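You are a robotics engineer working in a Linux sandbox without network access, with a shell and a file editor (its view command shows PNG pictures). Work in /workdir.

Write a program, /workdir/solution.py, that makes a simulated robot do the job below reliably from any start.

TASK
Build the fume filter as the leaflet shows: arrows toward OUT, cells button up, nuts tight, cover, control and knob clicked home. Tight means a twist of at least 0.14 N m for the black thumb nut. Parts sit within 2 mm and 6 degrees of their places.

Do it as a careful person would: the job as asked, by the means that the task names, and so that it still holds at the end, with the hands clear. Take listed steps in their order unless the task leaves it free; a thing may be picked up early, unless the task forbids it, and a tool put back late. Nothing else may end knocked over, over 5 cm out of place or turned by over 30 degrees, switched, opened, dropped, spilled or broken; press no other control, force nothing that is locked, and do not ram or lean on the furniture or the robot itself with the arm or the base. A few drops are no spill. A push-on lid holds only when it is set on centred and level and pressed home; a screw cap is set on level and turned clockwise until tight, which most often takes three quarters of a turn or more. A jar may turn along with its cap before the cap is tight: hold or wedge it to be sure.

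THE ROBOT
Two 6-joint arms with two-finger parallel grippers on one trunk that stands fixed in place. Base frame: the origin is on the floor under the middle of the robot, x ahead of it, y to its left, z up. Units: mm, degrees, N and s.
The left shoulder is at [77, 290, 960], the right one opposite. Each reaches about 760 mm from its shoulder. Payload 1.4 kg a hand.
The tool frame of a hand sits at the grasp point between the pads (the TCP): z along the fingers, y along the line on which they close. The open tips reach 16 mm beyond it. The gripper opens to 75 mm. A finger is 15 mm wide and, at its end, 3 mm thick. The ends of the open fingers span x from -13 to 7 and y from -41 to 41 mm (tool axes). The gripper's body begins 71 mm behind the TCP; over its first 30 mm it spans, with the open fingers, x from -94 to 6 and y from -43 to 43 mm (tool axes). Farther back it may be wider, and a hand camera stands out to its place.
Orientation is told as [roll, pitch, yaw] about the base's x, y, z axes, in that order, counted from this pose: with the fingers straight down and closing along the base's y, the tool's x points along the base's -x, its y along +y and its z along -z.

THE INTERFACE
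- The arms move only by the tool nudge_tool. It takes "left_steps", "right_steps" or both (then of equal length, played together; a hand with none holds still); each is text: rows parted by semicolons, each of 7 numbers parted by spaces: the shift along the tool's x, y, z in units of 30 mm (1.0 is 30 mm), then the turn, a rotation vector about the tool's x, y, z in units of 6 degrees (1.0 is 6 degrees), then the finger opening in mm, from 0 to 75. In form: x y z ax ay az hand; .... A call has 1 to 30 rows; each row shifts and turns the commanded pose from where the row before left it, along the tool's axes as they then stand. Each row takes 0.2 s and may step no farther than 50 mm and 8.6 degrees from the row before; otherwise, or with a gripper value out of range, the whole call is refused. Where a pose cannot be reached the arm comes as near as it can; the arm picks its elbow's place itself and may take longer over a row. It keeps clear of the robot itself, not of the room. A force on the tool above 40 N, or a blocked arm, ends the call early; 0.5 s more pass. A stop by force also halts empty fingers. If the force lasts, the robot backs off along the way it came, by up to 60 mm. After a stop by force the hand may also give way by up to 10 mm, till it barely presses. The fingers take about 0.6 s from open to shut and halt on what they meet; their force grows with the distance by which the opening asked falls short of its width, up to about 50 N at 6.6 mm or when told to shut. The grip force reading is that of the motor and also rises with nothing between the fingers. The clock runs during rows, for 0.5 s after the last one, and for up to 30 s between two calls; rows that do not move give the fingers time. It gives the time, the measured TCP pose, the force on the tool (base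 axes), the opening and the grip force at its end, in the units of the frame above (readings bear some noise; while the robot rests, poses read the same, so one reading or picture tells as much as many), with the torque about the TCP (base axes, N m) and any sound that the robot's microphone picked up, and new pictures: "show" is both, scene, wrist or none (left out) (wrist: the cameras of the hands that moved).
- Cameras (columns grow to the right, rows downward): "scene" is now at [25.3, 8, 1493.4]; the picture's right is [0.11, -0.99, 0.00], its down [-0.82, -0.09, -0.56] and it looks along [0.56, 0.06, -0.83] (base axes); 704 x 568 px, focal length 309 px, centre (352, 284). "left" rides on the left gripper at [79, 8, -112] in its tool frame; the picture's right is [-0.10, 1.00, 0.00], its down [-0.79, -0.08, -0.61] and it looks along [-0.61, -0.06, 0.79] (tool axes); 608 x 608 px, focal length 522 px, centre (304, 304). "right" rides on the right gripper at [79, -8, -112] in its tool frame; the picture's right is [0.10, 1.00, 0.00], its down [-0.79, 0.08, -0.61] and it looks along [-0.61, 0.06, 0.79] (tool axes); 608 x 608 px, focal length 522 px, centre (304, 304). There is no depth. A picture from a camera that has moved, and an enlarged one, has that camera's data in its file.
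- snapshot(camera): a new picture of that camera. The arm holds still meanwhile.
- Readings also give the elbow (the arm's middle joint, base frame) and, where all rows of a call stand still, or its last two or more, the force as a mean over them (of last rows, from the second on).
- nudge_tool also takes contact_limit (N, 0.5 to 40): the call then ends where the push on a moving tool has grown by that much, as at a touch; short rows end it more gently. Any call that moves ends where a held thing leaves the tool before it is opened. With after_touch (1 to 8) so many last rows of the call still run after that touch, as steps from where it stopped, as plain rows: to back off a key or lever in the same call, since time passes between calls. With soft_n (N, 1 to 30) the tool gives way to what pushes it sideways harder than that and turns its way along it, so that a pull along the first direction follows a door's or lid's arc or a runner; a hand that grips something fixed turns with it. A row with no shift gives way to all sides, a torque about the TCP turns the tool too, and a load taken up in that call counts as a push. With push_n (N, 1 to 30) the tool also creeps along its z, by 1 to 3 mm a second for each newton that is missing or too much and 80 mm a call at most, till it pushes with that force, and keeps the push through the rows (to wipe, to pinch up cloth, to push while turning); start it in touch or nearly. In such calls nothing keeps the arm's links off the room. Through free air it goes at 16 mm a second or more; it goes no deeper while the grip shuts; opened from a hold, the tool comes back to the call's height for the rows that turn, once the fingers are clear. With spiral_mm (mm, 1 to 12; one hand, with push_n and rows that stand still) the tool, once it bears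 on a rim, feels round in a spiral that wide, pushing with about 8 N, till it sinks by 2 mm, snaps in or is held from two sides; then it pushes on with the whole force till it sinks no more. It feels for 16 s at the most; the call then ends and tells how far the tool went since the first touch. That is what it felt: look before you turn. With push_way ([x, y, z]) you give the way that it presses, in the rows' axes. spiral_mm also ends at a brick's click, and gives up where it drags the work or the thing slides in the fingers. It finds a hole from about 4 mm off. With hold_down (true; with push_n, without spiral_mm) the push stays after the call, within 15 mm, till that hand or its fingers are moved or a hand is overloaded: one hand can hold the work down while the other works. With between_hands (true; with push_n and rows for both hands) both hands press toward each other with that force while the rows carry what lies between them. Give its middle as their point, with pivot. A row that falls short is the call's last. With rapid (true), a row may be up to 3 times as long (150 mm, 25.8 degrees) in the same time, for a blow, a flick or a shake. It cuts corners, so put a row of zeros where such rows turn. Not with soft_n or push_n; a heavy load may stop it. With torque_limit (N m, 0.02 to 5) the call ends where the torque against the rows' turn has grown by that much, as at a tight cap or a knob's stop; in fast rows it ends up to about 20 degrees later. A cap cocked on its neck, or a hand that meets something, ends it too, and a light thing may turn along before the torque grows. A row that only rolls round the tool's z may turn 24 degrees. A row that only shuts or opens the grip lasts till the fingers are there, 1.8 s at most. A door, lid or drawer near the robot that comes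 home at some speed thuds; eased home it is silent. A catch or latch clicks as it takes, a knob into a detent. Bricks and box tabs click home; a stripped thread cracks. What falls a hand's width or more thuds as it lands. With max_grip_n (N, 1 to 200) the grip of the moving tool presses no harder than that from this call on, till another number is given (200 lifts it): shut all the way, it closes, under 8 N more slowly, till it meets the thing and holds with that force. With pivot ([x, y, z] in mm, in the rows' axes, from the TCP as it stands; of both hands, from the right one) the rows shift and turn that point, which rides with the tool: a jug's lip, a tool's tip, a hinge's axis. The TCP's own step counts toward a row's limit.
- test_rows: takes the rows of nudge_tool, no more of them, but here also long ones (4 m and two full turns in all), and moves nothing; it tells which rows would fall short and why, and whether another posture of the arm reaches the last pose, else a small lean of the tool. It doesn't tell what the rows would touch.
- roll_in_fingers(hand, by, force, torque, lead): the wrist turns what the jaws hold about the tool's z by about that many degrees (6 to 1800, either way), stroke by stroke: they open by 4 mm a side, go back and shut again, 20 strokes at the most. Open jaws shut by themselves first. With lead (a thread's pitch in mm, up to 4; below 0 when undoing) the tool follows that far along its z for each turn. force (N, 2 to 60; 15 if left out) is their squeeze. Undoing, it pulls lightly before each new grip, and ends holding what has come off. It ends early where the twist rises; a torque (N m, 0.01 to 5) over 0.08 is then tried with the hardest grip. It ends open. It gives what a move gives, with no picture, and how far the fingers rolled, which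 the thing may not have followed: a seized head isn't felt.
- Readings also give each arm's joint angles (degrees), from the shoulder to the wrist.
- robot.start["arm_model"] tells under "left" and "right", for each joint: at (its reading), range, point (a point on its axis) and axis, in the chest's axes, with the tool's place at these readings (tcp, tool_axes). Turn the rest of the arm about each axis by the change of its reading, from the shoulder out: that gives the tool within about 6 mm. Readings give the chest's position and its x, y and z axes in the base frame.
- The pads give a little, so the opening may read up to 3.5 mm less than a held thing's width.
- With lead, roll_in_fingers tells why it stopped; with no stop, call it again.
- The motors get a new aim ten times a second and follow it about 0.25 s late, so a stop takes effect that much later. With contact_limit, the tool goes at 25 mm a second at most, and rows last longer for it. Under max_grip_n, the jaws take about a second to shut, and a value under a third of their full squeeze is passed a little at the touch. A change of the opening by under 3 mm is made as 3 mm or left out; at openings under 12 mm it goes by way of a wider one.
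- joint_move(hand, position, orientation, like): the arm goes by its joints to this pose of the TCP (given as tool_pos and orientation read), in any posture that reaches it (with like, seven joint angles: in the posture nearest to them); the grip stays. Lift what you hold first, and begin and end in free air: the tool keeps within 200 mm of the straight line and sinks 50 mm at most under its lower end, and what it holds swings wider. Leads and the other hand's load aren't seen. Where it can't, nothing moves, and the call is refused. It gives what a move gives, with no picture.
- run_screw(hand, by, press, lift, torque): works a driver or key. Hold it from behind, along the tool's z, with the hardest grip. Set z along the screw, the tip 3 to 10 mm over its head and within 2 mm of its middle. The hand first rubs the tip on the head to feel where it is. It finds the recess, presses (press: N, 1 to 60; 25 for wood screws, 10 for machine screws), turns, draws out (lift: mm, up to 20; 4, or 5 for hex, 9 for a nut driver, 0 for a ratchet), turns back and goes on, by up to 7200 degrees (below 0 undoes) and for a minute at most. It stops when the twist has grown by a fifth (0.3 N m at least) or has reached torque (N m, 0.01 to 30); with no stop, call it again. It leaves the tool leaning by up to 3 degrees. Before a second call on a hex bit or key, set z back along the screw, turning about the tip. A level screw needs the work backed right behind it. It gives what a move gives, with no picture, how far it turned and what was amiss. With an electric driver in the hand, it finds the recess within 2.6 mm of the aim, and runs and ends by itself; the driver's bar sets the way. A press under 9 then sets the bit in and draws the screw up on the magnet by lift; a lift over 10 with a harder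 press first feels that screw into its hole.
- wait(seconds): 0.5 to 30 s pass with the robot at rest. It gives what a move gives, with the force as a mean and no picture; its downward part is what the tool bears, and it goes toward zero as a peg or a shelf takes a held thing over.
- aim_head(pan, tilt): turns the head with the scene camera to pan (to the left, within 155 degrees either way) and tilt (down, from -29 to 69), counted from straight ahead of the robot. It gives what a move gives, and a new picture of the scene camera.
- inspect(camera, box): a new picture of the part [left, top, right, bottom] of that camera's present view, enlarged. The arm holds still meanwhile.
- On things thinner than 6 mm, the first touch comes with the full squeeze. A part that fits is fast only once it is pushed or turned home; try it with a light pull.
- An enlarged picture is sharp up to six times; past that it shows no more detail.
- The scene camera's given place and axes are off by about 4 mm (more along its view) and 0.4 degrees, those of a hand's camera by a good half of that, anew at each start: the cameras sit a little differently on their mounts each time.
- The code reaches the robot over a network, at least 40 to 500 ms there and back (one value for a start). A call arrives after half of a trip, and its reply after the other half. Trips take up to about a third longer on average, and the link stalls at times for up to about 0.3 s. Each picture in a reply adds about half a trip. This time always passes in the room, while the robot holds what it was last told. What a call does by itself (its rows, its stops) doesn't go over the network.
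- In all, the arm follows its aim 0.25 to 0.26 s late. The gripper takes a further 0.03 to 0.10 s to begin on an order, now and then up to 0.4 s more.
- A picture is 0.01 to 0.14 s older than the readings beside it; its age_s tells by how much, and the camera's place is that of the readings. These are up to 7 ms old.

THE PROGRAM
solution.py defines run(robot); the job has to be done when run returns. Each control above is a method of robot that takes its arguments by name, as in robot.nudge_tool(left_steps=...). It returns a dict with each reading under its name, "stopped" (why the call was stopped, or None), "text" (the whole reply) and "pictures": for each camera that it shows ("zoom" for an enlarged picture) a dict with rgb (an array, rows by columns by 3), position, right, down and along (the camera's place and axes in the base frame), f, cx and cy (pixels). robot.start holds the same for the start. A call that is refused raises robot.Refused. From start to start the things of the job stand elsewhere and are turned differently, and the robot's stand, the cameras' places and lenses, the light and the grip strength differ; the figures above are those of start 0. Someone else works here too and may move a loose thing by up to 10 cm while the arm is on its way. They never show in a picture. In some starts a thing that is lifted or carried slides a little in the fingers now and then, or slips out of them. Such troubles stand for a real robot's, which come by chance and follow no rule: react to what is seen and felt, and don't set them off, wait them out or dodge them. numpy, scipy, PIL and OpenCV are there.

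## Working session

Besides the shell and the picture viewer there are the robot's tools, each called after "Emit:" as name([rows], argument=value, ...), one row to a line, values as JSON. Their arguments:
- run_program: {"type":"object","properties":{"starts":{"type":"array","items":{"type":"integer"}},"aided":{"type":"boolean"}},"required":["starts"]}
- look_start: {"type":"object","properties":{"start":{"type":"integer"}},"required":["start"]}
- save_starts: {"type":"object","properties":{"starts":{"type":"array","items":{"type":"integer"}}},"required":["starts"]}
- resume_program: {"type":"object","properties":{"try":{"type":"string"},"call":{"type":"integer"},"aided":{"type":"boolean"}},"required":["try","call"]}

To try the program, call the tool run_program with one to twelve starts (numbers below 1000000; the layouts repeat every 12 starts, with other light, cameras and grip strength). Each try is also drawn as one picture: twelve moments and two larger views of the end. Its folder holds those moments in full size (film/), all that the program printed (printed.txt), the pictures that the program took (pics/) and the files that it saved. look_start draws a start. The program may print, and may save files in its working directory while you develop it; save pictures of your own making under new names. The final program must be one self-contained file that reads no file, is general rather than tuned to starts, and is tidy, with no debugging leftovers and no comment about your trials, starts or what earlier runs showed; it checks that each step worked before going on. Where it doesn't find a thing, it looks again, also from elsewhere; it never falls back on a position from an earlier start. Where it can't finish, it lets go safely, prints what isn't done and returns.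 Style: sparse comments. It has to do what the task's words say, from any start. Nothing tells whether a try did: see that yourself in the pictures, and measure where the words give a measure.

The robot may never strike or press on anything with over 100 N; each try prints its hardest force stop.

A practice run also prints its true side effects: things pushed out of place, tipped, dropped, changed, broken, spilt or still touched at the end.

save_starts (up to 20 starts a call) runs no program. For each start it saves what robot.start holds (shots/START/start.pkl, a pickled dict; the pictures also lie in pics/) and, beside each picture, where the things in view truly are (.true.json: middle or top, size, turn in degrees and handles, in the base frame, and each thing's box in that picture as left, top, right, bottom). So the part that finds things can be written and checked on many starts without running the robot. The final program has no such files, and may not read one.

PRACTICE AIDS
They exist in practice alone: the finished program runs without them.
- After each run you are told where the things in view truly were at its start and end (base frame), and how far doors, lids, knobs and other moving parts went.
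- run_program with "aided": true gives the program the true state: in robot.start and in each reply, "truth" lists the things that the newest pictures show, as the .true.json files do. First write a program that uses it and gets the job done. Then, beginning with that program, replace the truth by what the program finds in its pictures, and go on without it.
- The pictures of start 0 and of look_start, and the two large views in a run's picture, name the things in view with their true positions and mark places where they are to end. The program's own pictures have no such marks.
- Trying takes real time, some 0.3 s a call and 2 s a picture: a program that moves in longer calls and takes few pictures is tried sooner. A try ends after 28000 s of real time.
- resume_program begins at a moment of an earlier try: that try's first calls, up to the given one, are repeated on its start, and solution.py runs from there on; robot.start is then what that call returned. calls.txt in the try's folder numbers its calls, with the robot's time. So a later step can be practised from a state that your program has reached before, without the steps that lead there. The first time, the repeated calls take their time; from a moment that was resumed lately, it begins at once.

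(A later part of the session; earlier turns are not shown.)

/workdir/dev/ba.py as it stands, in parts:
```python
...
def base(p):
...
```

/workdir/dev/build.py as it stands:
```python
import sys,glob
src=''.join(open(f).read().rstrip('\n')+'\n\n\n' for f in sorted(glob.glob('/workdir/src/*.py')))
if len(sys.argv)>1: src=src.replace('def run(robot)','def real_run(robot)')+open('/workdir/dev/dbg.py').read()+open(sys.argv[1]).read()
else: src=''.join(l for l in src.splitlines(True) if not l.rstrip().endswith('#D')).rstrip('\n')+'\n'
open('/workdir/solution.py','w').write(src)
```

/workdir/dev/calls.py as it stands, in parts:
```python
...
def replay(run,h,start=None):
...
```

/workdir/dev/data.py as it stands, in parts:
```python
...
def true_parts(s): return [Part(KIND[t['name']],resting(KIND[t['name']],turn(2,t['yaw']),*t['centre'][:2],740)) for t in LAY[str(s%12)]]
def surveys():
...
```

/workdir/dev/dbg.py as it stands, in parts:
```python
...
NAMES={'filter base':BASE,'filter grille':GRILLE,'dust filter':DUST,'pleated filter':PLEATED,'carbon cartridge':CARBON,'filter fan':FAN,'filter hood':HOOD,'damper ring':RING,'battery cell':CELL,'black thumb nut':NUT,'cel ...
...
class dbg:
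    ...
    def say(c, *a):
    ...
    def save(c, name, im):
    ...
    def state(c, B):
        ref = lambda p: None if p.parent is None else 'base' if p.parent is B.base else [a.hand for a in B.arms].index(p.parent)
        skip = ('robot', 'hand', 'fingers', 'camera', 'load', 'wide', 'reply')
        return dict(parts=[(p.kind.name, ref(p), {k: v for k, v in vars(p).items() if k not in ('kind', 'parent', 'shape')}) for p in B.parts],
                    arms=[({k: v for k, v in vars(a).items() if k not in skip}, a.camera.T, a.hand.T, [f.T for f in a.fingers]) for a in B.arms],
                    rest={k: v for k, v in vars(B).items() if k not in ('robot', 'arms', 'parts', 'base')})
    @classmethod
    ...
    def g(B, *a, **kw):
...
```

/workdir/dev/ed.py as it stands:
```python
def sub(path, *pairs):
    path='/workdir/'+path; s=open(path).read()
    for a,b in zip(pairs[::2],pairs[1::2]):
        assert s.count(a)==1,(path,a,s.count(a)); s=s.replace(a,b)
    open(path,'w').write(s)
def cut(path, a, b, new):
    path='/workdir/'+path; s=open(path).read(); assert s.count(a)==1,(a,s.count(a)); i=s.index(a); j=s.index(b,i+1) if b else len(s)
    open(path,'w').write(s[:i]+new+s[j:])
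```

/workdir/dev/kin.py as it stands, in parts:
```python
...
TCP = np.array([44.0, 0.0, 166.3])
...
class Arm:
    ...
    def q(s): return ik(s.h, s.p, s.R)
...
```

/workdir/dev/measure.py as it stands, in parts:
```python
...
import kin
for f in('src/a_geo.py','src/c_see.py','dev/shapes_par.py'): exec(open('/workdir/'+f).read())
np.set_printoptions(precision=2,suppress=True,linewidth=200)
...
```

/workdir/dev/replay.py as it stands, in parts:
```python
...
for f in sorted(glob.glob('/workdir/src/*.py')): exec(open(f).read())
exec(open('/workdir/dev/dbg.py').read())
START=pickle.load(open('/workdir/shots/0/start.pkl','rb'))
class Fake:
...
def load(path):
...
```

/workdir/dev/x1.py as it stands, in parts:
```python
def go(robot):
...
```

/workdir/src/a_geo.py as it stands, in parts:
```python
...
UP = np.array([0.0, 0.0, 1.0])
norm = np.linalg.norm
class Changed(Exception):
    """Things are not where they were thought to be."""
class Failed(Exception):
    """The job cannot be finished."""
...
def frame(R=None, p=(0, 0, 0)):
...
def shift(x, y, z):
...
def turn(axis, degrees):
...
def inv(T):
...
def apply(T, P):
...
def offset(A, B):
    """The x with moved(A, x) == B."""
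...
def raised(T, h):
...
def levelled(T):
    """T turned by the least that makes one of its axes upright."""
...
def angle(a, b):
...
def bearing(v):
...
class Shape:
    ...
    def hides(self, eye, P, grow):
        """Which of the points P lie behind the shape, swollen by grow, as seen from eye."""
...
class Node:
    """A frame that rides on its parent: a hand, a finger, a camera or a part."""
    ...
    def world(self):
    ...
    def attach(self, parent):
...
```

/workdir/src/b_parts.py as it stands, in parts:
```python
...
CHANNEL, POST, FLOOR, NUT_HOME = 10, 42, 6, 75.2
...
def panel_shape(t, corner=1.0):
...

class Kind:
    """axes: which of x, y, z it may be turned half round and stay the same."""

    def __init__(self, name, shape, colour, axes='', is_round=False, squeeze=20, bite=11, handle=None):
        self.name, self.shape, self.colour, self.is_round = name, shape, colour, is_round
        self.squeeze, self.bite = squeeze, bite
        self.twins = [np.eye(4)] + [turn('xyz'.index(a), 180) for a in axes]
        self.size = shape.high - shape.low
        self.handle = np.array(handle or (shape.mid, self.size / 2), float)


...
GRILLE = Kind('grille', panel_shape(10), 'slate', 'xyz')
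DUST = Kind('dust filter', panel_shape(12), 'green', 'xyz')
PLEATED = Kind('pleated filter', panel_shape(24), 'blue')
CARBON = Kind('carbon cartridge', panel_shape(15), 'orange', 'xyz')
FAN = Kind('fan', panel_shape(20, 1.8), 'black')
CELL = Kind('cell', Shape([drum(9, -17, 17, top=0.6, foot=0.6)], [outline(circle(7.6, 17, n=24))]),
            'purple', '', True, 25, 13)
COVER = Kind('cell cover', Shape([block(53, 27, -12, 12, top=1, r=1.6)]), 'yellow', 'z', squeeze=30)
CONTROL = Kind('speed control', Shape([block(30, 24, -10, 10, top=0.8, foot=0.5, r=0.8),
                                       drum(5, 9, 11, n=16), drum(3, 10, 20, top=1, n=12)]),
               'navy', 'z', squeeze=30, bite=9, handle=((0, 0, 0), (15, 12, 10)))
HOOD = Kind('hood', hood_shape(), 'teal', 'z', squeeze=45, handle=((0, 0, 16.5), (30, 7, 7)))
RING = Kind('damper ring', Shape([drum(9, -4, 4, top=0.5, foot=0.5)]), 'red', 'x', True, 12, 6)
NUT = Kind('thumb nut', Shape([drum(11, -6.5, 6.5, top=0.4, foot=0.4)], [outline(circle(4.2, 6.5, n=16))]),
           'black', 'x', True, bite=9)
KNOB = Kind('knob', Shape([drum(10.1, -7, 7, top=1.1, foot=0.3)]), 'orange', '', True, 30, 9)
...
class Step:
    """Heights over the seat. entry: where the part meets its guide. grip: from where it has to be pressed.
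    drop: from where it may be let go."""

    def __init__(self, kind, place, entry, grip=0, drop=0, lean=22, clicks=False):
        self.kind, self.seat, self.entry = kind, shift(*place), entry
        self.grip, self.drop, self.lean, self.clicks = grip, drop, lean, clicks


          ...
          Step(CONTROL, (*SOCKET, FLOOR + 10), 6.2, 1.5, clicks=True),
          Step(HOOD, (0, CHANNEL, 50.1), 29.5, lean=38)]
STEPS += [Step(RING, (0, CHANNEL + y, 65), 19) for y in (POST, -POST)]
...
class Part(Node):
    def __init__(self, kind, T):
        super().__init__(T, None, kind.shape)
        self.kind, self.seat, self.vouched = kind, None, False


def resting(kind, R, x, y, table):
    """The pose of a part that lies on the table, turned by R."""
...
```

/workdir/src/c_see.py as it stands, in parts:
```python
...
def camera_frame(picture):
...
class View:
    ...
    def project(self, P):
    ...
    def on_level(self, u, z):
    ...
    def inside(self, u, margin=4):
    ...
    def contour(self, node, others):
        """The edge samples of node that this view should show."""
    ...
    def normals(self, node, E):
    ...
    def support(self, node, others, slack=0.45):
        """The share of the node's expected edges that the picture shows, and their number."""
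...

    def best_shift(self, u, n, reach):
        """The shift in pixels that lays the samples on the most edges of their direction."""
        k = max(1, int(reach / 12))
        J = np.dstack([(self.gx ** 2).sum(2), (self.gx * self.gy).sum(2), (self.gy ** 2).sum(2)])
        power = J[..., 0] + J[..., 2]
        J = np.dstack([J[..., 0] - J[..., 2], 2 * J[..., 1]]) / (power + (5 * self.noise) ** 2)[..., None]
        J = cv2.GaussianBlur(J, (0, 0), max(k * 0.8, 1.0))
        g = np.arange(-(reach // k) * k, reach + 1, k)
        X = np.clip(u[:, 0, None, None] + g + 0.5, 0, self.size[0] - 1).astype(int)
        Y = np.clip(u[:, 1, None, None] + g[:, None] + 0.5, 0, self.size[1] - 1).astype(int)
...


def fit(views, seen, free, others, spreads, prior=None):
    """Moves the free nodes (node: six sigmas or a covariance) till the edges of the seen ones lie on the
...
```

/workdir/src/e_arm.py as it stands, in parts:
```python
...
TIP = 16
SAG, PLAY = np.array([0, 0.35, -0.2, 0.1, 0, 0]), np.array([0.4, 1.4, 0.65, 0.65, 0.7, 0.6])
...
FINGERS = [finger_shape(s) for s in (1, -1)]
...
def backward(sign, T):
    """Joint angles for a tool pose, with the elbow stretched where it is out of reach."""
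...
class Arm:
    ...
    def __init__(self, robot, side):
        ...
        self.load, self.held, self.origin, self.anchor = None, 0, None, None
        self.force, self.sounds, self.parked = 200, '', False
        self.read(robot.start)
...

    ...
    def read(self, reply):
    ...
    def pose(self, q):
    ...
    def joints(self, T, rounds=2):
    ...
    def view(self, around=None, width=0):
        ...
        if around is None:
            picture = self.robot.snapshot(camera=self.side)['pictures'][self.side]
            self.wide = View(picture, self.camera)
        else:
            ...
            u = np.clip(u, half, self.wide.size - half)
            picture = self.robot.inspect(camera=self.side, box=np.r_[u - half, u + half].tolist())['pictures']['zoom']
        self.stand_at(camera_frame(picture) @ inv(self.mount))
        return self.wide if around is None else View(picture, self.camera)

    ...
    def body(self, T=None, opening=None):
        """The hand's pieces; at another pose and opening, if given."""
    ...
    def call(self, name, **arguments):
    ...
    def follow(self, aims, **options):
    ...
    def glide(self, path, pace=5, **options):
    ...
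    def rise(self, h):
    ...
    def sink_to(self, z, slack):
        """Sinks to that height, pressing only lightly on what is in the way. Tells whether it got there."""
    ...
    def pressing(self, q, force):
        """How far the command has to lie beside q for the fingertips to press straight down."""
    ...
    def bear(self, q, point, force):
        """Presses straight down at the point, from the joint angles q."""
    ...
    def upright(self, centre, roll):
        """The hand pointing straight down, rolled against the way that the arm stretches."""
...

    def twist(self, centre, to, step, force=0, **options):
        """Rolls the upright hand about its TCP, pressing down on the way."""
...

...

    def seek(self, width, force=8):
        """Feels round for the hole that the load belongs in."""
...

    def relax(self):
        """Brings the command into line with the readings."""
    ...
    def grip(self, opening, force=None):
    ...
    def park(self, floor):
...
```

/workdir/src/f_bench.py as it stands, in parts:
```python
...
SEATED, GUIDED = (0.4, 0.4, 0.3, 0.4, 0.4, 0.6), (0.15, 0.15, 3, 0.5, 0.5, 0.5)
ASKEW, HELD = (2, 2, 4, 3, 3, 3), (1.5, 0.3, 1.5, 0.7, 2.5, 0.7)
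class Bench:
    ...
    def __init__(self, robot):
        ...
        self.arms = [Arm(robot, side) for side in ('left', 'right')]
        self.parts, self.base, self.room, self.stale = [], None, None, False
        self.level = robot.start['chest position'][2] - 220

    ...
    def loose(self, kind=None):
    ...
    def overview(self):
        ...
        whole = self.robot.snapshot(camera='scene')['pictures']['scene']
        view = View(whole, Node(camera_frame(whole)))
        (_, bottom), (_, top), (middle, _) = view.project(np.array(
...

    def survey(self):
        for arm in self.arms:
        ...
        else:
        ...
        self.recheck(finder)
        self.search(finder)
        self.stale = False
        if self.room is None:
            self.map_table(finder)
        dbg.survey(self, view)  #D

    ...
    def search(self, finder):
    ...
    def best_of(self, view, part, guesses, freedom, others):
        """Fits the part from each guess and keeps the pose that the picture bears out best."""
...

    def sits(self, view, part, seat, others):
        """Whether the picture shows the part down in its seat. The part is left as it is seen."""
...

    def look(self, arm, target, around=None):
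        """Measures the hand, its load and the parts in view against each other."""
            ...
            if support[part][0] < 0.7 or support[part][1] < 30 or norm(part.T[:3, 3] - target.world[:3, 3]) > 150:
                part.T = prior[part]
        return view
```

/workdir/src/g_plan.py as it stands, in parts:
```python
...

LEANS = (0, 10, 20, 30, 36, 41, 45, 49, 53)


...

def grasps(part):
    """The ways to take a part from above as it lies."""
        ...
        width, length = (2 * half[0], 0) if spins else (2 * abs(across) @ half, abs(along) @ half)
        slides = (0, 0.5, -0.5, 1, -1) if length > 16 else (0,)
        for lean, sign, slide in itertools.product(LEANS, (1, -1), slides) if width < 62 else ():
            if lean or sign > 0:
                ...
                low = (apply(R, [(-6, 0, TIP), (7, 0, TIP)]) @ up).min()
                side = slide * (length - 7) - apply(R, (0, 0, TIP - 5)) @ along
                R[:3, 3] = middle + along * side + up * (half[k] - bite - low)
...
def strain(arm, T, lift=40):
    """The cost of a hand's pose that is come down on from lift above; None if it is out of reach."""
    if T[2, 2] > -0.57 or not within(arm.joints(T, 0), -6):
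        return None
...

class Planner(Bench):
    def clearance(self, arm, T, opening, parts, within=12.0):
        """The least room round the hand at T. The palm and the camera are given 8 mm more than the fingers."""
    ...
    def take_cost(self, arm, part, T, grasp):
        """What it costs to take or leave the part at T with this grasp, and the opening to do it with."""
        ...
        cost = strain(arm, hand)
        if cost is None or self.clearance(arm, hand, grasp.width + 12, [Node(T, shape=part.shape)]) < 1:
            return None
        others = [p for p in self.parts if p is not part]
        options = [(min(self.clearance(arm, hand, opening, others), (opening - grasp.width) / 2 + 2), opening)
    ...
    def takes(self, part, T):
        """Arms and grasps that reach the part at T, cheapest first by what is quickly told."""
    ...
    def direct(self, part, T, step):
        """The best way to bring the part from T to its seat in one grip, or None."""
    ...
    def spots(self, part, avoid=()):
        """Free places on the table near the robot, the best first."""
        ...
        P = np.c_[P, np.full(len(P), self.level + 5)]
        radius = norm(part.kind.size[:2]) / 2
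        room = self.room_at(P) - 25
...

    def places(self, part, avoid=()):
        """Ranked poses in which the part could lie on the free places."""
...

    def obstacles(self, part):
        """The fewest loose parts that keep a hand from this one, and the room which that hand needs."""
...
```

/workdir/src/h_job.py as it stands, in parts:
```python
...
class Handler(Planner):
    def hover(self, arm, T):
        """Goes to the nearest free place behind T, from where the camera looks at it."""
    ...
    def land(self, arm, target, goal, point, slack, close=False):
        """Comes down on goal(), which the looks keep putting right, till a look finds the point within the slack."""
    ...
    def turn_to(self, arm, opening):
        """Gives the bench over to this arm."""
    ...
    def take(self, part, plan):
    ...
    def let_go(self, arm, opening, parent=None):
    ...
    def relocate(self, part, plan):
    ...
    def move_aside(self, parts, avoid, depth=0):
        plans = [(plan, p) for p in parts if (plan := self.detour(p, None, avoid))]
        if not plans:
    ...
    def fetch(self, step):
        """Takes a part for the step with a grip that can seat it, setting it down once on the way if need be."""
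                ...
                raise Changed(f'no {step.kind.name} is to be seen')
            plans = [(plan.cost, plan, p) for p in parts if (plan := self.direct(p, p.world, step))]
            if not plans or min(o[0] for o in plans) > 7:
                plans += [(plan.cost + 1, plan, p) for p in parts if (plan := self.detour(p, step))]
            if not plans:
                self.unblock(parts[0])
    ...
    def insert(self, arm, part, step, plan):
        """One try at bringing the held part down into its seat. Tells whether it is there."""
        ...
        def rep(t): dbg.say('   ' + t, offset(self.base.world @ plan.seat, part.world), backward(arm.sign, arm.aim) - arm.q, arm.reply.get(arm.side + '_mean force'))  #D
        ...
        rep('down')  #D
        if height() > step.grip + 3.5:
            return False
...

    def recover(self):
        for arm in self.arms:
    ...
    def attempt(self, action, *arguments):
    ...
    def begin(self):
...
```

```bash
cd /workdir; cp -r src /tmp/src_034; cat > /tmp/e.py <<'E'
exec(open('/workdir/dev/ed.py').read())
# ---- parts
sub('src/b_parts.py',
'''class Kind:
    """axes: which of x, y, z it may be turned half round and stay the same."""
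''','''def arrow(t):
    """The arrow on a panel's top: sample points, their normal, which are bright, and the turns it tells apart."""
    x, y = (g.ravel() for g in np.meshgrid(np.linspace(-0.42, 0.42, 13), np.linspace(-9, 9, 13)))
    bright = abs(y) < np.where(x > -0.06, 16.8 * (0.44 - x), 3.3)
    turns = [turn(0, a) @ turn(2, b) for a in (0, 90, -90, 180) for b in (0, 180)]
    return SimpleNamespace(points=np.c_[x * t, y, np.full(x.size, 25)], normal=UP, bright=bright, turns=turns)


class Kind:
    """axes: about which of x, y, z it may be turned half round and stay the same.
    badge: a pattern that tells poses with the same outline apart."""
''',
'''squeeze=20, bite=11, handle=None):
        self.name, self.shape, self.colour, self.is_round = name, shape, colour, is_round
        self.squeeze, self.bite = squeeze, bite''','''squeeze=20, bite=11, handle=None, badge=None):
        self.name, self.shape, self.colour, self.is_round = name, shape, colour, is_round
        self.squeeze, self.bite, self.badge = squeeze, bite, badge''',
"panel_shape(24), 'blue')","panel_shape(24), 'blue', badge=arrow(24))",
"panel_shape(20, 1.8), 'black')","panel_shape(20, 1.8), 'black', badge=arrow(20))",
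'''    """Heights over the seat. entry: where the part meets its guide. grip: from where it has to be pressed.
    drop: from where it may be let go."""

    def __init__(self, kind, place, entry, grip=0, drop=0, lean=22, clicks=False):
        self.kind, self.seat, self.entry = kind, shift(*place), entry
''','''    """Heights over the seat. entry: where the part meets its guide. caught: from where it is not lifted again.
    grip: from where it has to be pressed. drop: from where it may be let go."""

    def __init__(self, kind, place, entry, grip=0, drop=0, lean=22, clicks=False, caught=None):
        self.kind, self.seat, self.entry, self.caught = kind, shift(*place), entry, caught or entry - 2.7
''',
"29.5, lean=38)]","29.5, lean=38, caught=18)]",
'''        self.kind, self.seat, self.vouched = kind, None, False
''','''        self.kind, self.seat, self.vouched = kind, None, False
        self.votes = [(0.0, A) for A in kind.badge.turns] if kind.badge else []
''')
# ---- seeing the badge
sub('src/c_see.py','''    def best_shift(self, u, n, reach):''','''    def likeness(self, badge, W, others):
        """How well the picture agrees with the badge of a part at W; None where it is not shown."""
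        P, eye = apply(W, badge.points), self.camera.world[:3, 3]
        u, depth = self.project(P)
        shown = self.inside(u) & (depth > 20)
        for other in others:
            A = inv(other.world)
            shown &= ~other.shape.hides(apply(A, eye), apply(A, P), other.grow)
        if shown.mean() < 0.8 or angle(W[:3, :3] @ badge.normal, eye - P.mean(0)) > 74:
            return None
        tone = cv2.remap(self.tone, u[None, shown].astype(np.float32), None, cv2.INTER_LINEAR)[0].mean(1)
        bright = badge.bright[shown] - badge.bright[shown].mean()
        return (tone * bright).mean() / (bright.std() * np.hypot(tone.std(), 0.05))

    def orient(self, part, others):
        """Of the poses with the part's outline, takes the one that its badge has spoken for most so far.
        Tells whether that changed the pose."""
        if not part.votes:
            return False
        scores = [self.likeness(part.kind.badge, part.world @ A, others) for _, A in part.votes]
        top = max(s or 0 for s in scores)
        votes = [(0.7 * v + (0 if s is None else s - max(0.4, top - 0.15)), A) for s, (v, A) in zip(scores, part.votes)]
        _, best = max(votes, key=lambda o: o[0] + 0.02 * (part.world @ o[1])[2, 2] + 0.002 * np.trace(o[1]))
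        dbg.say('  badge', part.kind.name, [s and round(s, 2) for s in scores], np.trace(best) < 3.9)  #D
        part.T, part.votes = part.T @ best, [(v, inv(best) @ A) for v, A in votes]
        return np.trace(best) < 3.9

    def best_shift(self, u, n, reach):''')
# ---- bench
sub('src/f_bench.py','''        self.search(finder)
''','''        self.search(finder)
        for part in self.loose():
            view.orient(part, self.parts + hands)
''')
cut('src/f_bench.py','    def sits(self, view','    def look(self, arm','''    def height(self, view, part, seat, others):
        """How high over its seat the picture shows the part; infinite if it is not in its guide.
        The part is left as it is seen."""
        parent, found = part.parent, part.world
        part.attach(self.base)
        self.best_of(view, part, [raised(seat, h) for h in (0, 3, 6, 10, 15, 20)], GUIDED, others)
        share, miss = view.support(part, others)[0], offset(seat, part.T)
        dbg.say('   sits', share, miss)  #D
        guided = share >= 0.4 and norm(miss[:2]) < 1.8 and norm(miss[3:5]) < 4
        if not guided:
            self.best_of(view, part, [inv(self.base.world) @ found, part.T], ASKEW, others)
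        part.attach(parent)
        return miss[2] if guided else np.inf

''')
sub('src/f_bench.py','''                part.T = prior[part]
        return view''','''                part.T = prior[part]
        if target in self.loose() and view.orient(target, others):
            raise Changed(f'the {target.kind.name} faces another way')
        return view''')
# ---- arm
cut('src/e_arm.py','    def twist(self, centre','    def seek(self','''    def unwind(self, centre, to):
        """Rolls the open hand back about its TCP."""
        rolls = np.linspace(self.roll(), to, int(abs(to - self.roll()) / 7.9) + 2)[1:]
        self.glide([self.joints(self.upright(centre, a)) for a in rolls], 9)

    def twist(self):
        """The clockwise twist that the hand gives, beyond the wrist's own friction."""
        readings, idle = [self.reply[self.side + '_ft_torque'][2]], np.median(self.twists)
        if readings[0] > idle + 0.05:
            readings += [self.call('wait', seconds=0.5)[self.side + '_ft_torque'][2] for _ in range(3)]
        self.twists.append(np.mean(readings))
        return self.twists[-1] - idle

    def wring(self, centre, end, torque, loaded):
        """Rolls clockwise to the end or up to the torque, by small steps once the twist rises. It presses down
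        meanwhile, so that the work does not turn along. Returns the greatest twist and the angle rolled."""
        start, roll, most, small = self.roll(), self.roll(), 0, 0
        while roll > end and most < torque and small < 7:
            loaded = loaded or most > 0.07
            rolls = [roll - 4.5] if loaded else np.linspace(roll, max(roll - 27, end), 5)[1:]
            aims = [self.joints(self.upright(centre, a)) for a in rolls]
            self.follow([q - SAG + self.pressing(q, 18 if loaded else 11) for q in aims])
            roll, most, small = rolls[-1], max(most, self.twist()), small + loaded
            dbg.say('  wring', roll, self.twists[-1], most, backward(self.sign, self.aim)[5] - self.q[5], self.hand.T[:3, 3] - centre, self.gap) if most > 0.05 or roll <= end else None  #D
        self.relax()
        return most, start - roll

    def press(self, point, most, clicks):
        """Presses down ever harder, till it clicks or the hand slides off."""
        start = self.hand.T
        for force in np.linspace(5, most, int(np.ceil(most / 5))):
            self.bear(self.q, point(), force)
            dbg.say('   press', force, offset(start, self.hand.T)[:3], self.reply.get(self.side + '_mean force'))  #D
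            if clicks and 'snap' in self.sounds or norm(offset(start, self.hand.T)[:2]) > 3 + 0.25 * force:
                break
        self.bear(self.q, point(), 0)

''')
sub('src/e_arm.py',"self.force, self.sounds, self.parked = 200, '', False","self.force, self.sounds, self.twists, self.parked = 200, '', [0.09] * 3, False",
'''            picture = self.robot.snapshot(camera=self.side)['pictures'][self.side]
            self.wide''','''            reply = self.robot.snapshot(camera=self.side)
            picture = reply['pictures'][self.side]
            self.wide''',
'''            picture = self.robot.inspect(camera=self.side, box=np.r_[u - half, u + half].tolist())['pictures']['zoom']
''','''            reply = self.robot.inspect(camera=self.side, box=np.r_[u - half, u + half].tolist())
            picture = reply['pictures']['zoom']
        self.sounds += str(reply.get('heard', ''))
''')
# ---- job
cut('src/h_job.py','        if height() > step.grip + 3.5:','    def recover(self)','''        if plan.lift and height() < 3.5:
            if height() < -2:
                arm.rise(-height())
            return True
        if height() + plan.lift > max(step.caught, step.grip + 3.5):
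            return False
        arm.press(lambda: part.world[:3, 3], 20 if step.clicks else 5, step.clicks)
        if part.kind is NUT or 'snap' in arm.sounds:
            return True
        view = self.look(arm, part, part.world[:3, 3])
        rep('seen')  #D
        return self.height(view, part, plan.seat, self.parts + arm.body()) < step.caught

    def press_home(self, arm, part, step, R):
        """Presses on the part's top with the fingertips, beside a shaft or stud if it has one."""
        def top():
            middle, half = part.kind.handle
            return apply(part.world, middle) + half[2] * UP

        def goal(lift):
            return raised(frame(R, top()) @ shift(0, 0, -TIP), lift)

        arm.grip({CONTROL: 13, RING: 9}.get(part.kind, 0), 15)
        self.land(arm, part, lambda: goal(14), lambda: (0, 0, TIP), (2, 1.6))
        arm.sink_to(goal(-step.caught - 4)[2, 3], 1)
        arm.press(lambda: apply(arm.hand.T, (0, 0, TIP)), 32 if step.clicks else 12, step.clicks)
        arm.opening = 40

    def set_in(self, step):
        part, plan = self.fetch(step)
        arm, seat = plan.arm, plan.seat
        if not any(self.insert(arm, part, step, plan) for _ in range(3)):
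            raise Changed(f'the {part.kind.name} does not go in')
        R = (self.base.world @ seat @ plan.grasp.T)[:3, :3]
        self.let_go(arm, plan.grasp.width + 6, self.base)
        part.T = seat
        for presses in range(3):
            arm.opening = min(arm.opening, arm.gap + 1) if presses else arm.opening
            self.hover(arm, arm.hand.T)
            height = self.height(self.look(arm, self.base), part, seat, self.parts + arm.body())
            dbg.seat(self, part, seat)  #D
            home = height < (4.5 if part.kind is NUT else 1.8)
            if home and ('snap' in arm.sounds or not step.clicks) or height > step.caught + 2 or presses == 2:
                break
            self.press_home(arm, part, step, R)
        if not home:
            raise Changed(f'the {part.kind.name} is not home')
        if step.clicks and 'snap' not in arm.sounds:
            self.doubts.append(f'the {part.kind.name} is down, but no click was heard')
        part.seat = part.T = seat
        return part

    def tighten(self, nut):
        """Runs the nut down in half turns, till it takes well over the twist asked for."""
        def centre():
            return apply(self.base.world, (*nut.seat[:2, 3], 70 + TIP))

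        def effort(arm):
            costs = [strain(arm, arm.upright(centre(), a), 30) for a in (-95, 0, 95)]
            return np.inf if None in costs else sum(costs)

        arm = min(self.arms, key=effort)
        if effort(arm) == np.inf:
            raise Failed('the nut is out of reach')
        self.turn_to(arm, 38)
        self.hover(arm, arm.upright(centre(), 95))
        self.look(arm, self.base)
        self.land(arm, self.base, lambda: raised(arm.upright(centre(), 95), 24), lambda: (0, 0, TIP), (2, 2))
        if not arm.sink_to(centre()[2], 2):
            raise Changed('the fingers do not get down beside the nut')
        for _ in range(22):
            arm.grip(0, 50)
            if abs(arm.gap - 21) > 2.5:
                raise Changed('the nut was not gripped')
            twist, angle_rolled = arm.wring(np.r_[centre()[:2], arm.hand.T[2, 3] - 3], -95, 0.24, bool(nut.twists))
            nut.seat = raised(nut.seat, max(NUT_HOME - nut.seat[2, 3], -angle_rolled / 360))
            nut.twists = nut.twists + [twist] if twist > 0.07 else []
            arm.grip(38)
            if twist > 0.2 or len(nut.twists) > 3:
                break
            arm.unwind(centre(), 95)
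            self.look(arm, self.base)
        if max(nut.twists, default=0) < 0.16:
            self.doubts.append('a thumb nut did not take the twist asked for')
        self.hover(arm, arm.hand.T)
        nut.T = nut.seat = frame(nut.seat[:3, :3], (*nut.seat[:2, 3], NUT_HOME))
        self.look(arm, self.base)
        dbg.seat(self, nut, nut.seat)  #D

''')
sub('src/h_job.py','''        arm.opening = 40

''','''
''','''            arm.opening = min(arm.opening, arm.gap + 1) if presses else arm.opening
''','')
sub('src/b_parts.py',"self.kind, self.seat, self.vouched = kind, None, False","self.kind, self.seat, self.vouched, self.twists = kind, None, False, []")
sub('src/f_bench.py',"self.parts, self.base, self.room, self.stale = [], None, None, False","self.parts, self.base, self.room, self.stale, self.doubts = [], None, None, False, []")
E
python /tmp/e.py; cat dev/t_find.py; cat dev/data.py | head -40
```

```text
exec(open('/workdir/dev/data.py').read())
ORDER=[BASE,HOOD,COVER,PLEATED,DUST,CARBON,CARBON,KNOB,CELL,CELL,RING,RING,CONTROL,FAN,GRILLE,GRILLE,NUT,NUT]
ims=[]
for i,(s,pic) in enumerate(surveys()):
    if i>=13: break
    t0=time.time(); cam=Node(camera_frame(pic)); v=View(pic,cam); arms=[Node(shift(250,-340,960)@turn(2,-10),shape=Shape([block(190,170,-20,250,30)]))]
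    F=Finder(v,740,arms); K=[]; out=[]; TP=true_parts(s)
    for k in ORDER:
        p=F.find(k,K,len(sys.argv)>1)
        if p is None: out.append(k.name+' MISSING'); continue
        K.append(p); c=[t for t in TP if t.kind is k]
        if not c: continue
        t=min(c,key=lambda t:norm(t.T[:3,3]-p.T[:3,3])); d=p.T[:3,3]-t.T[:3,3]
        if k is BASE: d0=d
        dy=0 if k.is_round else wrap(bearing(p.T[:3,0])-bearing(t.T[:3,0]),360 if k is BASE else 180)
        if norm(d-d0)>7 or abs(dy)>3.5 or abs(p.T[2,2])<.9 or p.merit<.8: out.append('%s %s %.0f m%.2f up%.0f'%(k.name,(d-d0).round(0),dy,p.merit,p.T[2,2]))
    print(s,'%.1fs'%(time.time()-t0),d0.round(0),out); ims.append(overlay(v,K,K))
mont([ims[i][:,250:1300] for i in(1,8)],'/tmp/m.png',1)
import sys,pickle,json,time,glob; sys.path.insert(0,'/workdir/dev')
from mont import mont
import kin
for f in sorted(glob.glob('/workdir/src/[a-g]_*.py')): exec(open(f).read())
np.set_printoptions(precision=2,suppress=True,linewidth=200)
KIND={'filter base':BASE,'filter grille':GRILLE,'dust filter':DUST,'pleated filter':PLEATED,'carbon cartridge':CARBON,'filter fan':FAN,'filter hood':HOOD,'damper ring':RING,'battery cell':CELL,'black thumb nut':NUT,'cell cover':COVER,'speed control':CONTROL,'speed knob':KNOB}
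LAY=json.load(open('/workdir/dev/layouts.json'))
def true_parts(s): return [Part(KIND[t['name']],resting(KIND[t['name']],turn(2,t['yaw']),*t['centre'][:2],740)) for t in LAY[str(s%12)]]
def surveys():
    for d in sorted(glob.glob('/workdir/runs/014_start*')):
        L=pickle.load(open(d+'/log.pkl','rb'))
        if len(L)<5: continue
        a,b=[l[2]['pictures']['zoom'] for l in L[-2:]]
        yield int(d.split('start')[1]),{**a,'rgb':np.hstack([a['rgb'],b['rgb']])}
    def pic(f):
        p=json.load(open(f+'.json'));p['rgb']=cv2.imread(f+'.png')[:,:,::-1].copy(); return p
    for s in (0,3):
        a,b=[pic(f[:-4]) for f in sorted(glob.glob(f'/workdir/runs/031_start{s}/pics/*_zoom.png'))[:2]]
        yield s,{**a,'rgb':np.hstack([a['rgb'],b['rgb']])}
    for s in range(12):
        for f in sorted(glob.glob(f'/workdir/runs/004_start{s}/pics/*_zoom.png'))[1:3]:
            p=json.load(open(f[:-4]+'.json'));p['rgb']=cv2.imread(f)[:,:,::-1].copy(); yield s,p
def overlay(v,nodes,others,z=1,g=.7):
    im=cv2.resize((255*(v.rgb/255.)**g).astype(np.uint8),None,fx=z,fy=z,interpolation=cv2.INTER_CUBIC)
    for nd in nodes:
        E=v.contour(nd,others)
        if not len(E): continue
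        _,u,n,_=v.normals(nd,E)
        for a,b in zip((u+.5)*z-.5,n):
            t=np.array([b[1],-b[0]])*1.5
            cv2.line(im,tuple(((a-t)*16).astype(int).tolist()),tuple(((a+t)*16).astype(int).tolist()),(255,255,0),1,cv2.LINE_AA,4)
    return im
```

```bash
cd /workdir; cat > /tmp/e.py <<'E'
exec(open('/workdir/dev/ed.py').read())
sub('src/g_plan.py',
'''        slides = (0, 0.5, -0.5, 1, -1) if length > 16 else (0,)
''','''        slides = (0, 0.5, -0.5, 1, -1) if length > 16 else (0,) if upness(kind, part.world) > 0.9 else (0, 1, -1)
''',
'''side = slide * (length - 7) - apply''','''side = slide * (length - 7 if length > 16 else 2.5) - apply''',
'''def grasps(part):''','''def upness(kind, T):
    """1 for a part that stands upright, 0 on its side, -1 on its head."""
    return max((T @ twin)[2, 2] for twin in kind.twins)


def rightings(part):
    """Quarter turns toward upright, each left short by as much as the part will tip by itself."""
    T, size, turns = levelled(part.world), part.kind.size, []
    k = abs(T[2, :3]).argmax()
    for axis, sign in itertools.product({0, 1, 2} - {k}, (1, -1)):
        if upness(part.kind, T @ turn(axis, 90 * sign)) > upness(part.kind, T) + 0.5:
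            short = min(25, 0.45 * bearing((size[3 - k - axis], size[k])))
            turns.append(turn(axis, sign * (90 - short)))
    return turns


def grasps(part):''',
'''        if cost is None or self.clearance(arm, hand, grasp.width + 12, [Node(T, shape=part.shape)]) < 1:
            return None
''','''        if cost is None or apply(hand, FINGERS[0].corners)[:, 2].min() < self.level + 0.7:
            return None
        if self.clearance(arm, hand, grasp.width + 12, [Node(T, shape=part.shape)]) < 1:
            return None
''',
"radius = norm(part.kind.size[:2]) / 2","radius = norm(part.kind.size[:2] if upness(part.kind, part.world) > 0.9 else part.kind.size) / 2")
cut('src/g_plan.py','    def places(self','    def obstacles','''    def places(self, part, avoid=(), turns=(np.eye(4),)):
        """Ranked poses in which the part could lie on the free places, after one of the turns."""
        return [(0.3 * k, resting(part.kind, turn(2, yaw) @ levelled(part.world) @ A, x, y, self.level))
                for k, (x, y, _) in enumerate(self.spots(part, avoid)) for yaw in range(0, 360, 30) for A in turns]

    def detour(self, part, places, onward=lambda T: 2):
        """The best way to set the part down on one of the places. onward: what it costs to go on from there."""
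        later, best, tried = {}, None, 0
        for rough, arm, grasp in self.takes(part, part.world):
            if best and (rough >= best.cost - 2 or tried > 5):
                break
            if all((T @ grasp.T)[2, 2] > STEEP for _, T in places[:4]):
                continue
            if not (take := self.take_cost(arm, part, part.world, grasp)):
                continue
            tried += 1
            options = [(grasp.cost + take[0] + rank + cost, k) for k, (rank, T) in enumerate(places)
                       if (cost := strain(arm, T @ grasp.T)) is not None]
            for cost, k in sorted(options)[:25]:
                if best and cost >= best.cost - 2:
                    break
                T = places[k][1]
                if put := self.take_cost(arm, part, T, grasp):
                    later[k] = later[k] if k in later else onward(T)
                    if (cost := cost + later[k]) < cost_of(best):
                        best = SimpleNamespace(cost=cost, arm=arm, grasp=grasp, opening=take[1], T=T, release=put[1])
        return best

    def staging(self, part, step):
        """The best way to set the part down where it can be seated from."""
        return self.detour(part, self.places(part), lambda T: cost_of(self.direct(part, T, step)))

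    def righting(self, part):
        """The best way to turn a fallen part a quarter toward upright, or else to lay it where that can be done."""
        turns, now = rightings(part), levelled(part.world)
        useful = [g for g in grasps(part) if any((now @ A @ g.T)[2, 2] < STEEP for A in turns)]

        def onward(T):
            options = [(g.cost + cost, arm, g) for g in useful for arm in self.arms
                       if (T @ g.T)[2, 0] < 0 and (cost := strain(arm, T @ g.T)) is not None]
            return next((cost for cost, arm, g in sorted(options, key=lambda o: o[0])[:12]
                         if self.take_cost(arm, part, T, g)), np.inf)

        return self.detour(part, self.places(part, turns=turns)) or self.detour(part, self.places(part), onward)

''')
sub('src/g_plan.py',"LEANS = (0, 10, 20, 30, 36, 41, 45, 49, 53)\n","LEANS, STEEP = (0, 10, 20, 30, 36, 41, 45, 49, 53), -0.57\n",
"if T[2, 2] > -0.57 or","if T[2, 2] > STEEP or",
"class Planner(Bench):","def cost_of(plan):\n    return plan.cost if plan else np.inf\n\n\nclass Planner(Bench):")
sub('src/h_job.py',"(plan := self.detour(p, None, avoid))","(plan := self.detour(p, self.places(p, avoid)))",
'''            plans = [(plan.cost, plan, p) for p in parts if (plan := self.direct(p, p.world, step))]
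            if not plans or min(o[0] for o in plans) > 7:
                plans += [(plan.cost + 1, plan, p) for p in parts if (plan := self.detour(p, step))]
''','''            upright = [p for p in parts if upness(p.kind, p.world) > 0.7]
            plans = [(plan.cost, plan, p) for p in upright if (plan := self.direct(p, p.world, step))]
            if not plans or min(o[0] for o in plans) > 7:
                plans += [(plan.cost + 1, plan, p) for p in upright if (plan := self.staging(p, step))]
            plans = plans or [(plan.cost, plan, p) for p in parts if p not in upright and (plan := self.righting(p))]
''',
'''            height = self.height(self.look(arm, self.base), part, seat, self.parts + arm.body())
''','''            view = self.look(arm, self.base)
            height = self.height(view, part, seat, self.parts + arm.body())
''',
'''        if not home:
            raise''','''        if not home or view.orient(part, self.parts + arm.body()):
            raise''')
sub('src/f_bench.py','''    def survey(self):''','''    def closeup(self, view, point, width):
        """An enlarged picture of the head camera, about width mm across."""
        u, depth = self.whole.project(point)
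        half = width / 2 * self.whole.f / depth * self.whole.size / self.whole.size[0]
        u = np.clip(u, half, self.whole.size - half)
        picture = self.robot.inspect(camera='scene', box=np.r_[u - half, u + half].tolist())['pictures']['zoom']
        return View(picture, Node(camera_frame(picture)))

    def survey(self):''',"        view = View(whole, Node(camera_frame(whole)))","        view = self.whole = View(whole, Node(camera_frame(whole)))","def closeup(self, view, point","def closeup(self, point")
sub('dev/dbg.py',"if k not in ('robot', 'arms', 'parts', 'base')}","if k not in ('robot', 'arms', 'parts', 'base', 'whole')}")
E
python /tmp/e.py
cat > dev/x2.py <<'E'
import json
def layout(robot):
    L=json.load(open('/workdir/dev/layouts.json')); b=[t for t in robot.start['truth'] if t['name']=='filter base'][0]
    return min(range(12),key=lambda k: norm(np.array([t for t in L[str(k)] if t['name']=='filter base'][0]['centre'])-b['centre']))
def tell(B,part,tag):
    R=dbg.robot; R.shots=[]; v=B.closeup(part.world[:3,3],300)
    m=[t for t in R.truth if NAMES.get(t['name']) is part.kind]
    t=min(m,key=lambda t:norm(np.array(t['centre'])-part.world[:3,3])) if m else None
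    dbg.say(tag,part.kind.name,part.world[:3,3],t and (np.array(t['centre'])-part.world[:3,3],t['yaw'],t['tilt'],t['foot_top_z']))
    pickle.dump(dict(S=dbg.state(B),shots=R.shots,truth=R.truth,kind=part.kind.name,T=part.world,tag=tag),open('c_%04d.pkl'%R.n,'wb')); dbg.save('c',v.rgb)
def go(robot):
    B=Handler(robot); B.begin(); k=layout(robot)
    if k%2==0:
        for kind in (GRILLE,CELL,CARBON,KNOB,NUT,FAN,RING,COVER,CONTROL,DUST,PLEATED,CELL,GRILLE,CARBON,NUT,RING,HOOD):
            def drop():
                for part in [p for p in B.loose(kind) if upness(kind,p.world)>.9 and not hasattr(p,'done')]:
                    for rough,arm,g in B.takes(part,part.world):
                        if take:=B.take_cost(arm,part,part.world,g):
                            B.take(part,SimpleNamespace(arm=arm,grasp=g,opening=take[1])); T=part.world
                            arm.rise(42); arm.grip(g.width+5); arm.load=None; part.attach(None); part.T=T; B.parts.remove(part)
                            arm.park(B.floor); tell(B,part,'DROP lean %.0f'%angle((T@g.T)[:3,2],-UP)); B.survey(); return
            try: B.attempt(drop)
            except Failed as e: dbg.say('Failed',e)
    else:
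        for kind,n in ((CELL,1),(KNOB,2),(NUT,2),(COVER,2),(CONTROL,1),(RING,1),(GRILLE,1),(FAN,1),(PLEATED,1),(DUST,1),(CARBON,1)):
            for i in range(n):
                def lay():
                    for part in sorted(B.loose(kind),key=lambda p:(p.world[2,2],p.world[0,3])):
                        j=0 if kind is COVER else 1; T=levelled(part.world)
                        turns=[turn(j,s*(90-(5 if kind is RING else 15))) for s in (1,-1) if (T@turn(j,90*s))[2,2]<T[2,2]-.5]
                        t0=time.process_time(); plan=B.detour(part,B.places(part,turns=turns)); dbg.say('lay',kind.name,plan and plan.cost,time.process_time()-t0)
                        if plan:
                            try: B.relocate(part,plan)
                            except Changed as e:
                                if plan.arm.load or norm(part.world[:2,3]-plan.T[:2,3])>15: raise
                                dbg.say('CHANGED after lay',e)
                            plan.arm.park(B.floor); tell(B,part,'LAID'); return
                try: B.attempt(lay)
                except Failed as e: dbg.say('Failed',e)
        B.survey()
E
python dev/build.py dev/x2.py; cat > /tmp/a.py <<'E'
exec(open('/workdir/dev/replay.py').read())
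for s in (0,1,3):
    f=sorted(glob.glob(f'/workdir/runs/034_start{s}/v_*.pkl'))[0]
    D=pickle.load(open(f,'rb')); R=Fake(); R.shots=list(D['shots']); dbg.robot=R; B=Handler(R)
    for a in B.arms: a.park=lambda *x: None
    B.survey(); print([(p.kind.name,round(bearing(p.T[:3,0]))) for p in B.parts if p.kind.badge],[(t['name'],t['yaw']) for t in D['truth'] if NAMES.get(t['name']) in (FAN,PLEATED)])
for kind in (GRILLE,CELL,KNOB,RING,COVER,CONTROL,FAN,NUT):
  for yaw in (0,180):
    p=B.loose(kind)[0]; T=p.T; p.T=resting(kind,turn(2,yaw)@turn(1,90),*T[:2,3],B.level); t0=time.time(); plan=B.righting(p)
    print(kind.name,p.T[:3,3],yaw,'%.1fs'%(time.time()-t0),plan and (round(plan.cost,1),plan.arm.side,round(angle((p.T@plan.grasp.T)[:3,2],-UP)),round(angle((plan.T@plan.grasp.T)[:3,2],-UP)),round(upness(kind,plan.T),2),plan.T[:3,3])); p.T=T
E
python /tmp/a.py
```

```text
   0     0   badge fan [np.float64(-0.03), np.float64(0.21), None, None, np.float64(-0.06), np.float64(-0.0), None, None] True
   0     0 survey level 734.75 missing ['hood', 'pleated filter', 'carbon cartridge', 'knob', 'cell', 'damper ring', 'grille', 'thumb nut'] real 4
[('fan', 114)] [('pleated filter', -84.0), ('filter fan', -94.0)]
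   0     0   badge pleated filter [np.float64(0.76), np.float64(0.91), None, None, np.float64(-0.09), np.float64(0.05), None, None] True
   0     0 survey level 738.01 missing ['cell cover', 'dust filter', 'carbon cartridge', 'carbon cartridge', 'damper ring', 'damper ring', 'fan', 'grille', 'grille', 'thumb nut'] real 10
[('pleated filter', -115)] [('pleated filter', -116.0), ('filter fan', -121.0)]
   0     0   badge pleated filter [np.float64(0.75), np.float64(0.88), None, None, np.float64(0.08), np.float64(0.1), None, None] True
   0     0 survey level 735.32 missing ['cell cover', 'carbon cartridge', 'carbon cartridge', 'cell', 'fan', 'grille', 'thumb nut'] real 14
[('pleated filter', -60)] [('pleated filter', -61.0), ('filter fan', -109.0)]
grille [675.6 150.  740.3] 0 0.2s (np.float64(8.6), 'left', 45, 40, np.float64(1.0), array([440. , 445. , 760.7]))
grille [675.6 150.  740.3] 180 0.2s (np.float64(8.6), 'left', 45, 40, np.float64(1.0), array([440. , 445. , 760.7]))
cell [392.4  91.5 744.3] 0 1.4s (np.float64(4.1), 'left', 0, 0, np.float64(0.0), array([410. ,  55. , 744.3]))
cell [392.4  91.5 744.3] 180 0.5s (np.float64(7.5), 'left', 36, 41, np.float64(0.98), array([410. ,  55. , 753.7]))
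knob [ 475.1 -140.9  745.5] 0 0.7s (np.float64(2.6), 'right', 0, 0, np.float64(0.0), array([440. , -80. , 745.5]))
knob [ 475.1 -140.9  745.5] 180 0.4s (np.float64(6.5), 'right', 30, 35, np.float64(0.91), array([ 395. , -215. ,  745.8]))
damper ring [ 514.7 -120.6  744.3] 0 0.5s (np.float64(8.3), 'right', 36, 29, np.float64(0.91), array([ 395. , -215. ,  742.5]))
damper ring [ 514.7 -120.6  744.3] 180 0.5s (np.float64(8.3), 'right', 36, 29, np.float64(0.91), array([ 395. , -215. ,  742.5]))Traceback (most recent call last):
  File "/tmp/a.py", line 9, in <module>
    p=B.loose(kind)[0]; T=p.T; p.T=resting(kind,turn(2,yaw)@turn(1,90),*T[:2,3],B.level); t0=time.time(); plan=B.righting(p)
      ~~~~~~~~~~~~~^^^
IndexError: list index out of range
```

```bash
cd /workdir; sed -i 's/\[s and round(s, 2) for s in scores\]/[s and round(float(s), 2) for s in scores]/' src/c_see.py; cat > /tmp/a.py <<'E'
exec(open('/workdir/dev/data.py').read())
class dbg: say=staticmethod(lambda *a:None)
for i,(s,pic) in enumerate(surveys()):
    if i>=13: break
    v=View(pic,Node(camera_frame(pic))); TP=true_parts(s); out=[]
    for p in TP:
        if p.kind.badge:
            others=[q for q in TP]
            u,n=v.normals(p,v.contour(p,others))[1:3]; sh=v.best_shift(u,n,10)[0]
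            p.T[:3,3]=v.on_level(v.project(p.T[:3,3])[0]+sh,p.T[2,3])
            fit([v],[p],{p:(4,4,.05,.1,.1,3)},[],(2,1.5,1,.7))
            out+=[round(float(v.likeness(p.kind.badge,p.T@A,[]) or 0),2) for A in p.kind.badge.turns[:2]]
    print(s,out)
E
python /tmp/a.py; python dev/build.py dev/x2.py
```

```text
12 [0.89, 0.76, 0.9, 0.78]
13 [0.9, 0.76, 0.91, 0.75]
14 [0.9, 0.75, 0.91, 0.75]
15 [0.89, 0.74, 0.92, 0.76]
16 [0.9, 0.74, 0.91, 0.74]
17 [0.89, 0.75, 0.9, 0.76]
18 [0.91, 0.75, 0.91, 0.77]
19 [0.89, 0.77, 0.89, 0.75]
20 [0.9, 0.76, 0.9, 0.77]
21 [0.9, 0.76, 0.89, 0.77]
23 [0.91, 0.76, 0.91, 0.76]
0 [0.91, 0.75, 0.91, 0.76]
3 [0.89, 0.76, 0.9, 0.76]
```

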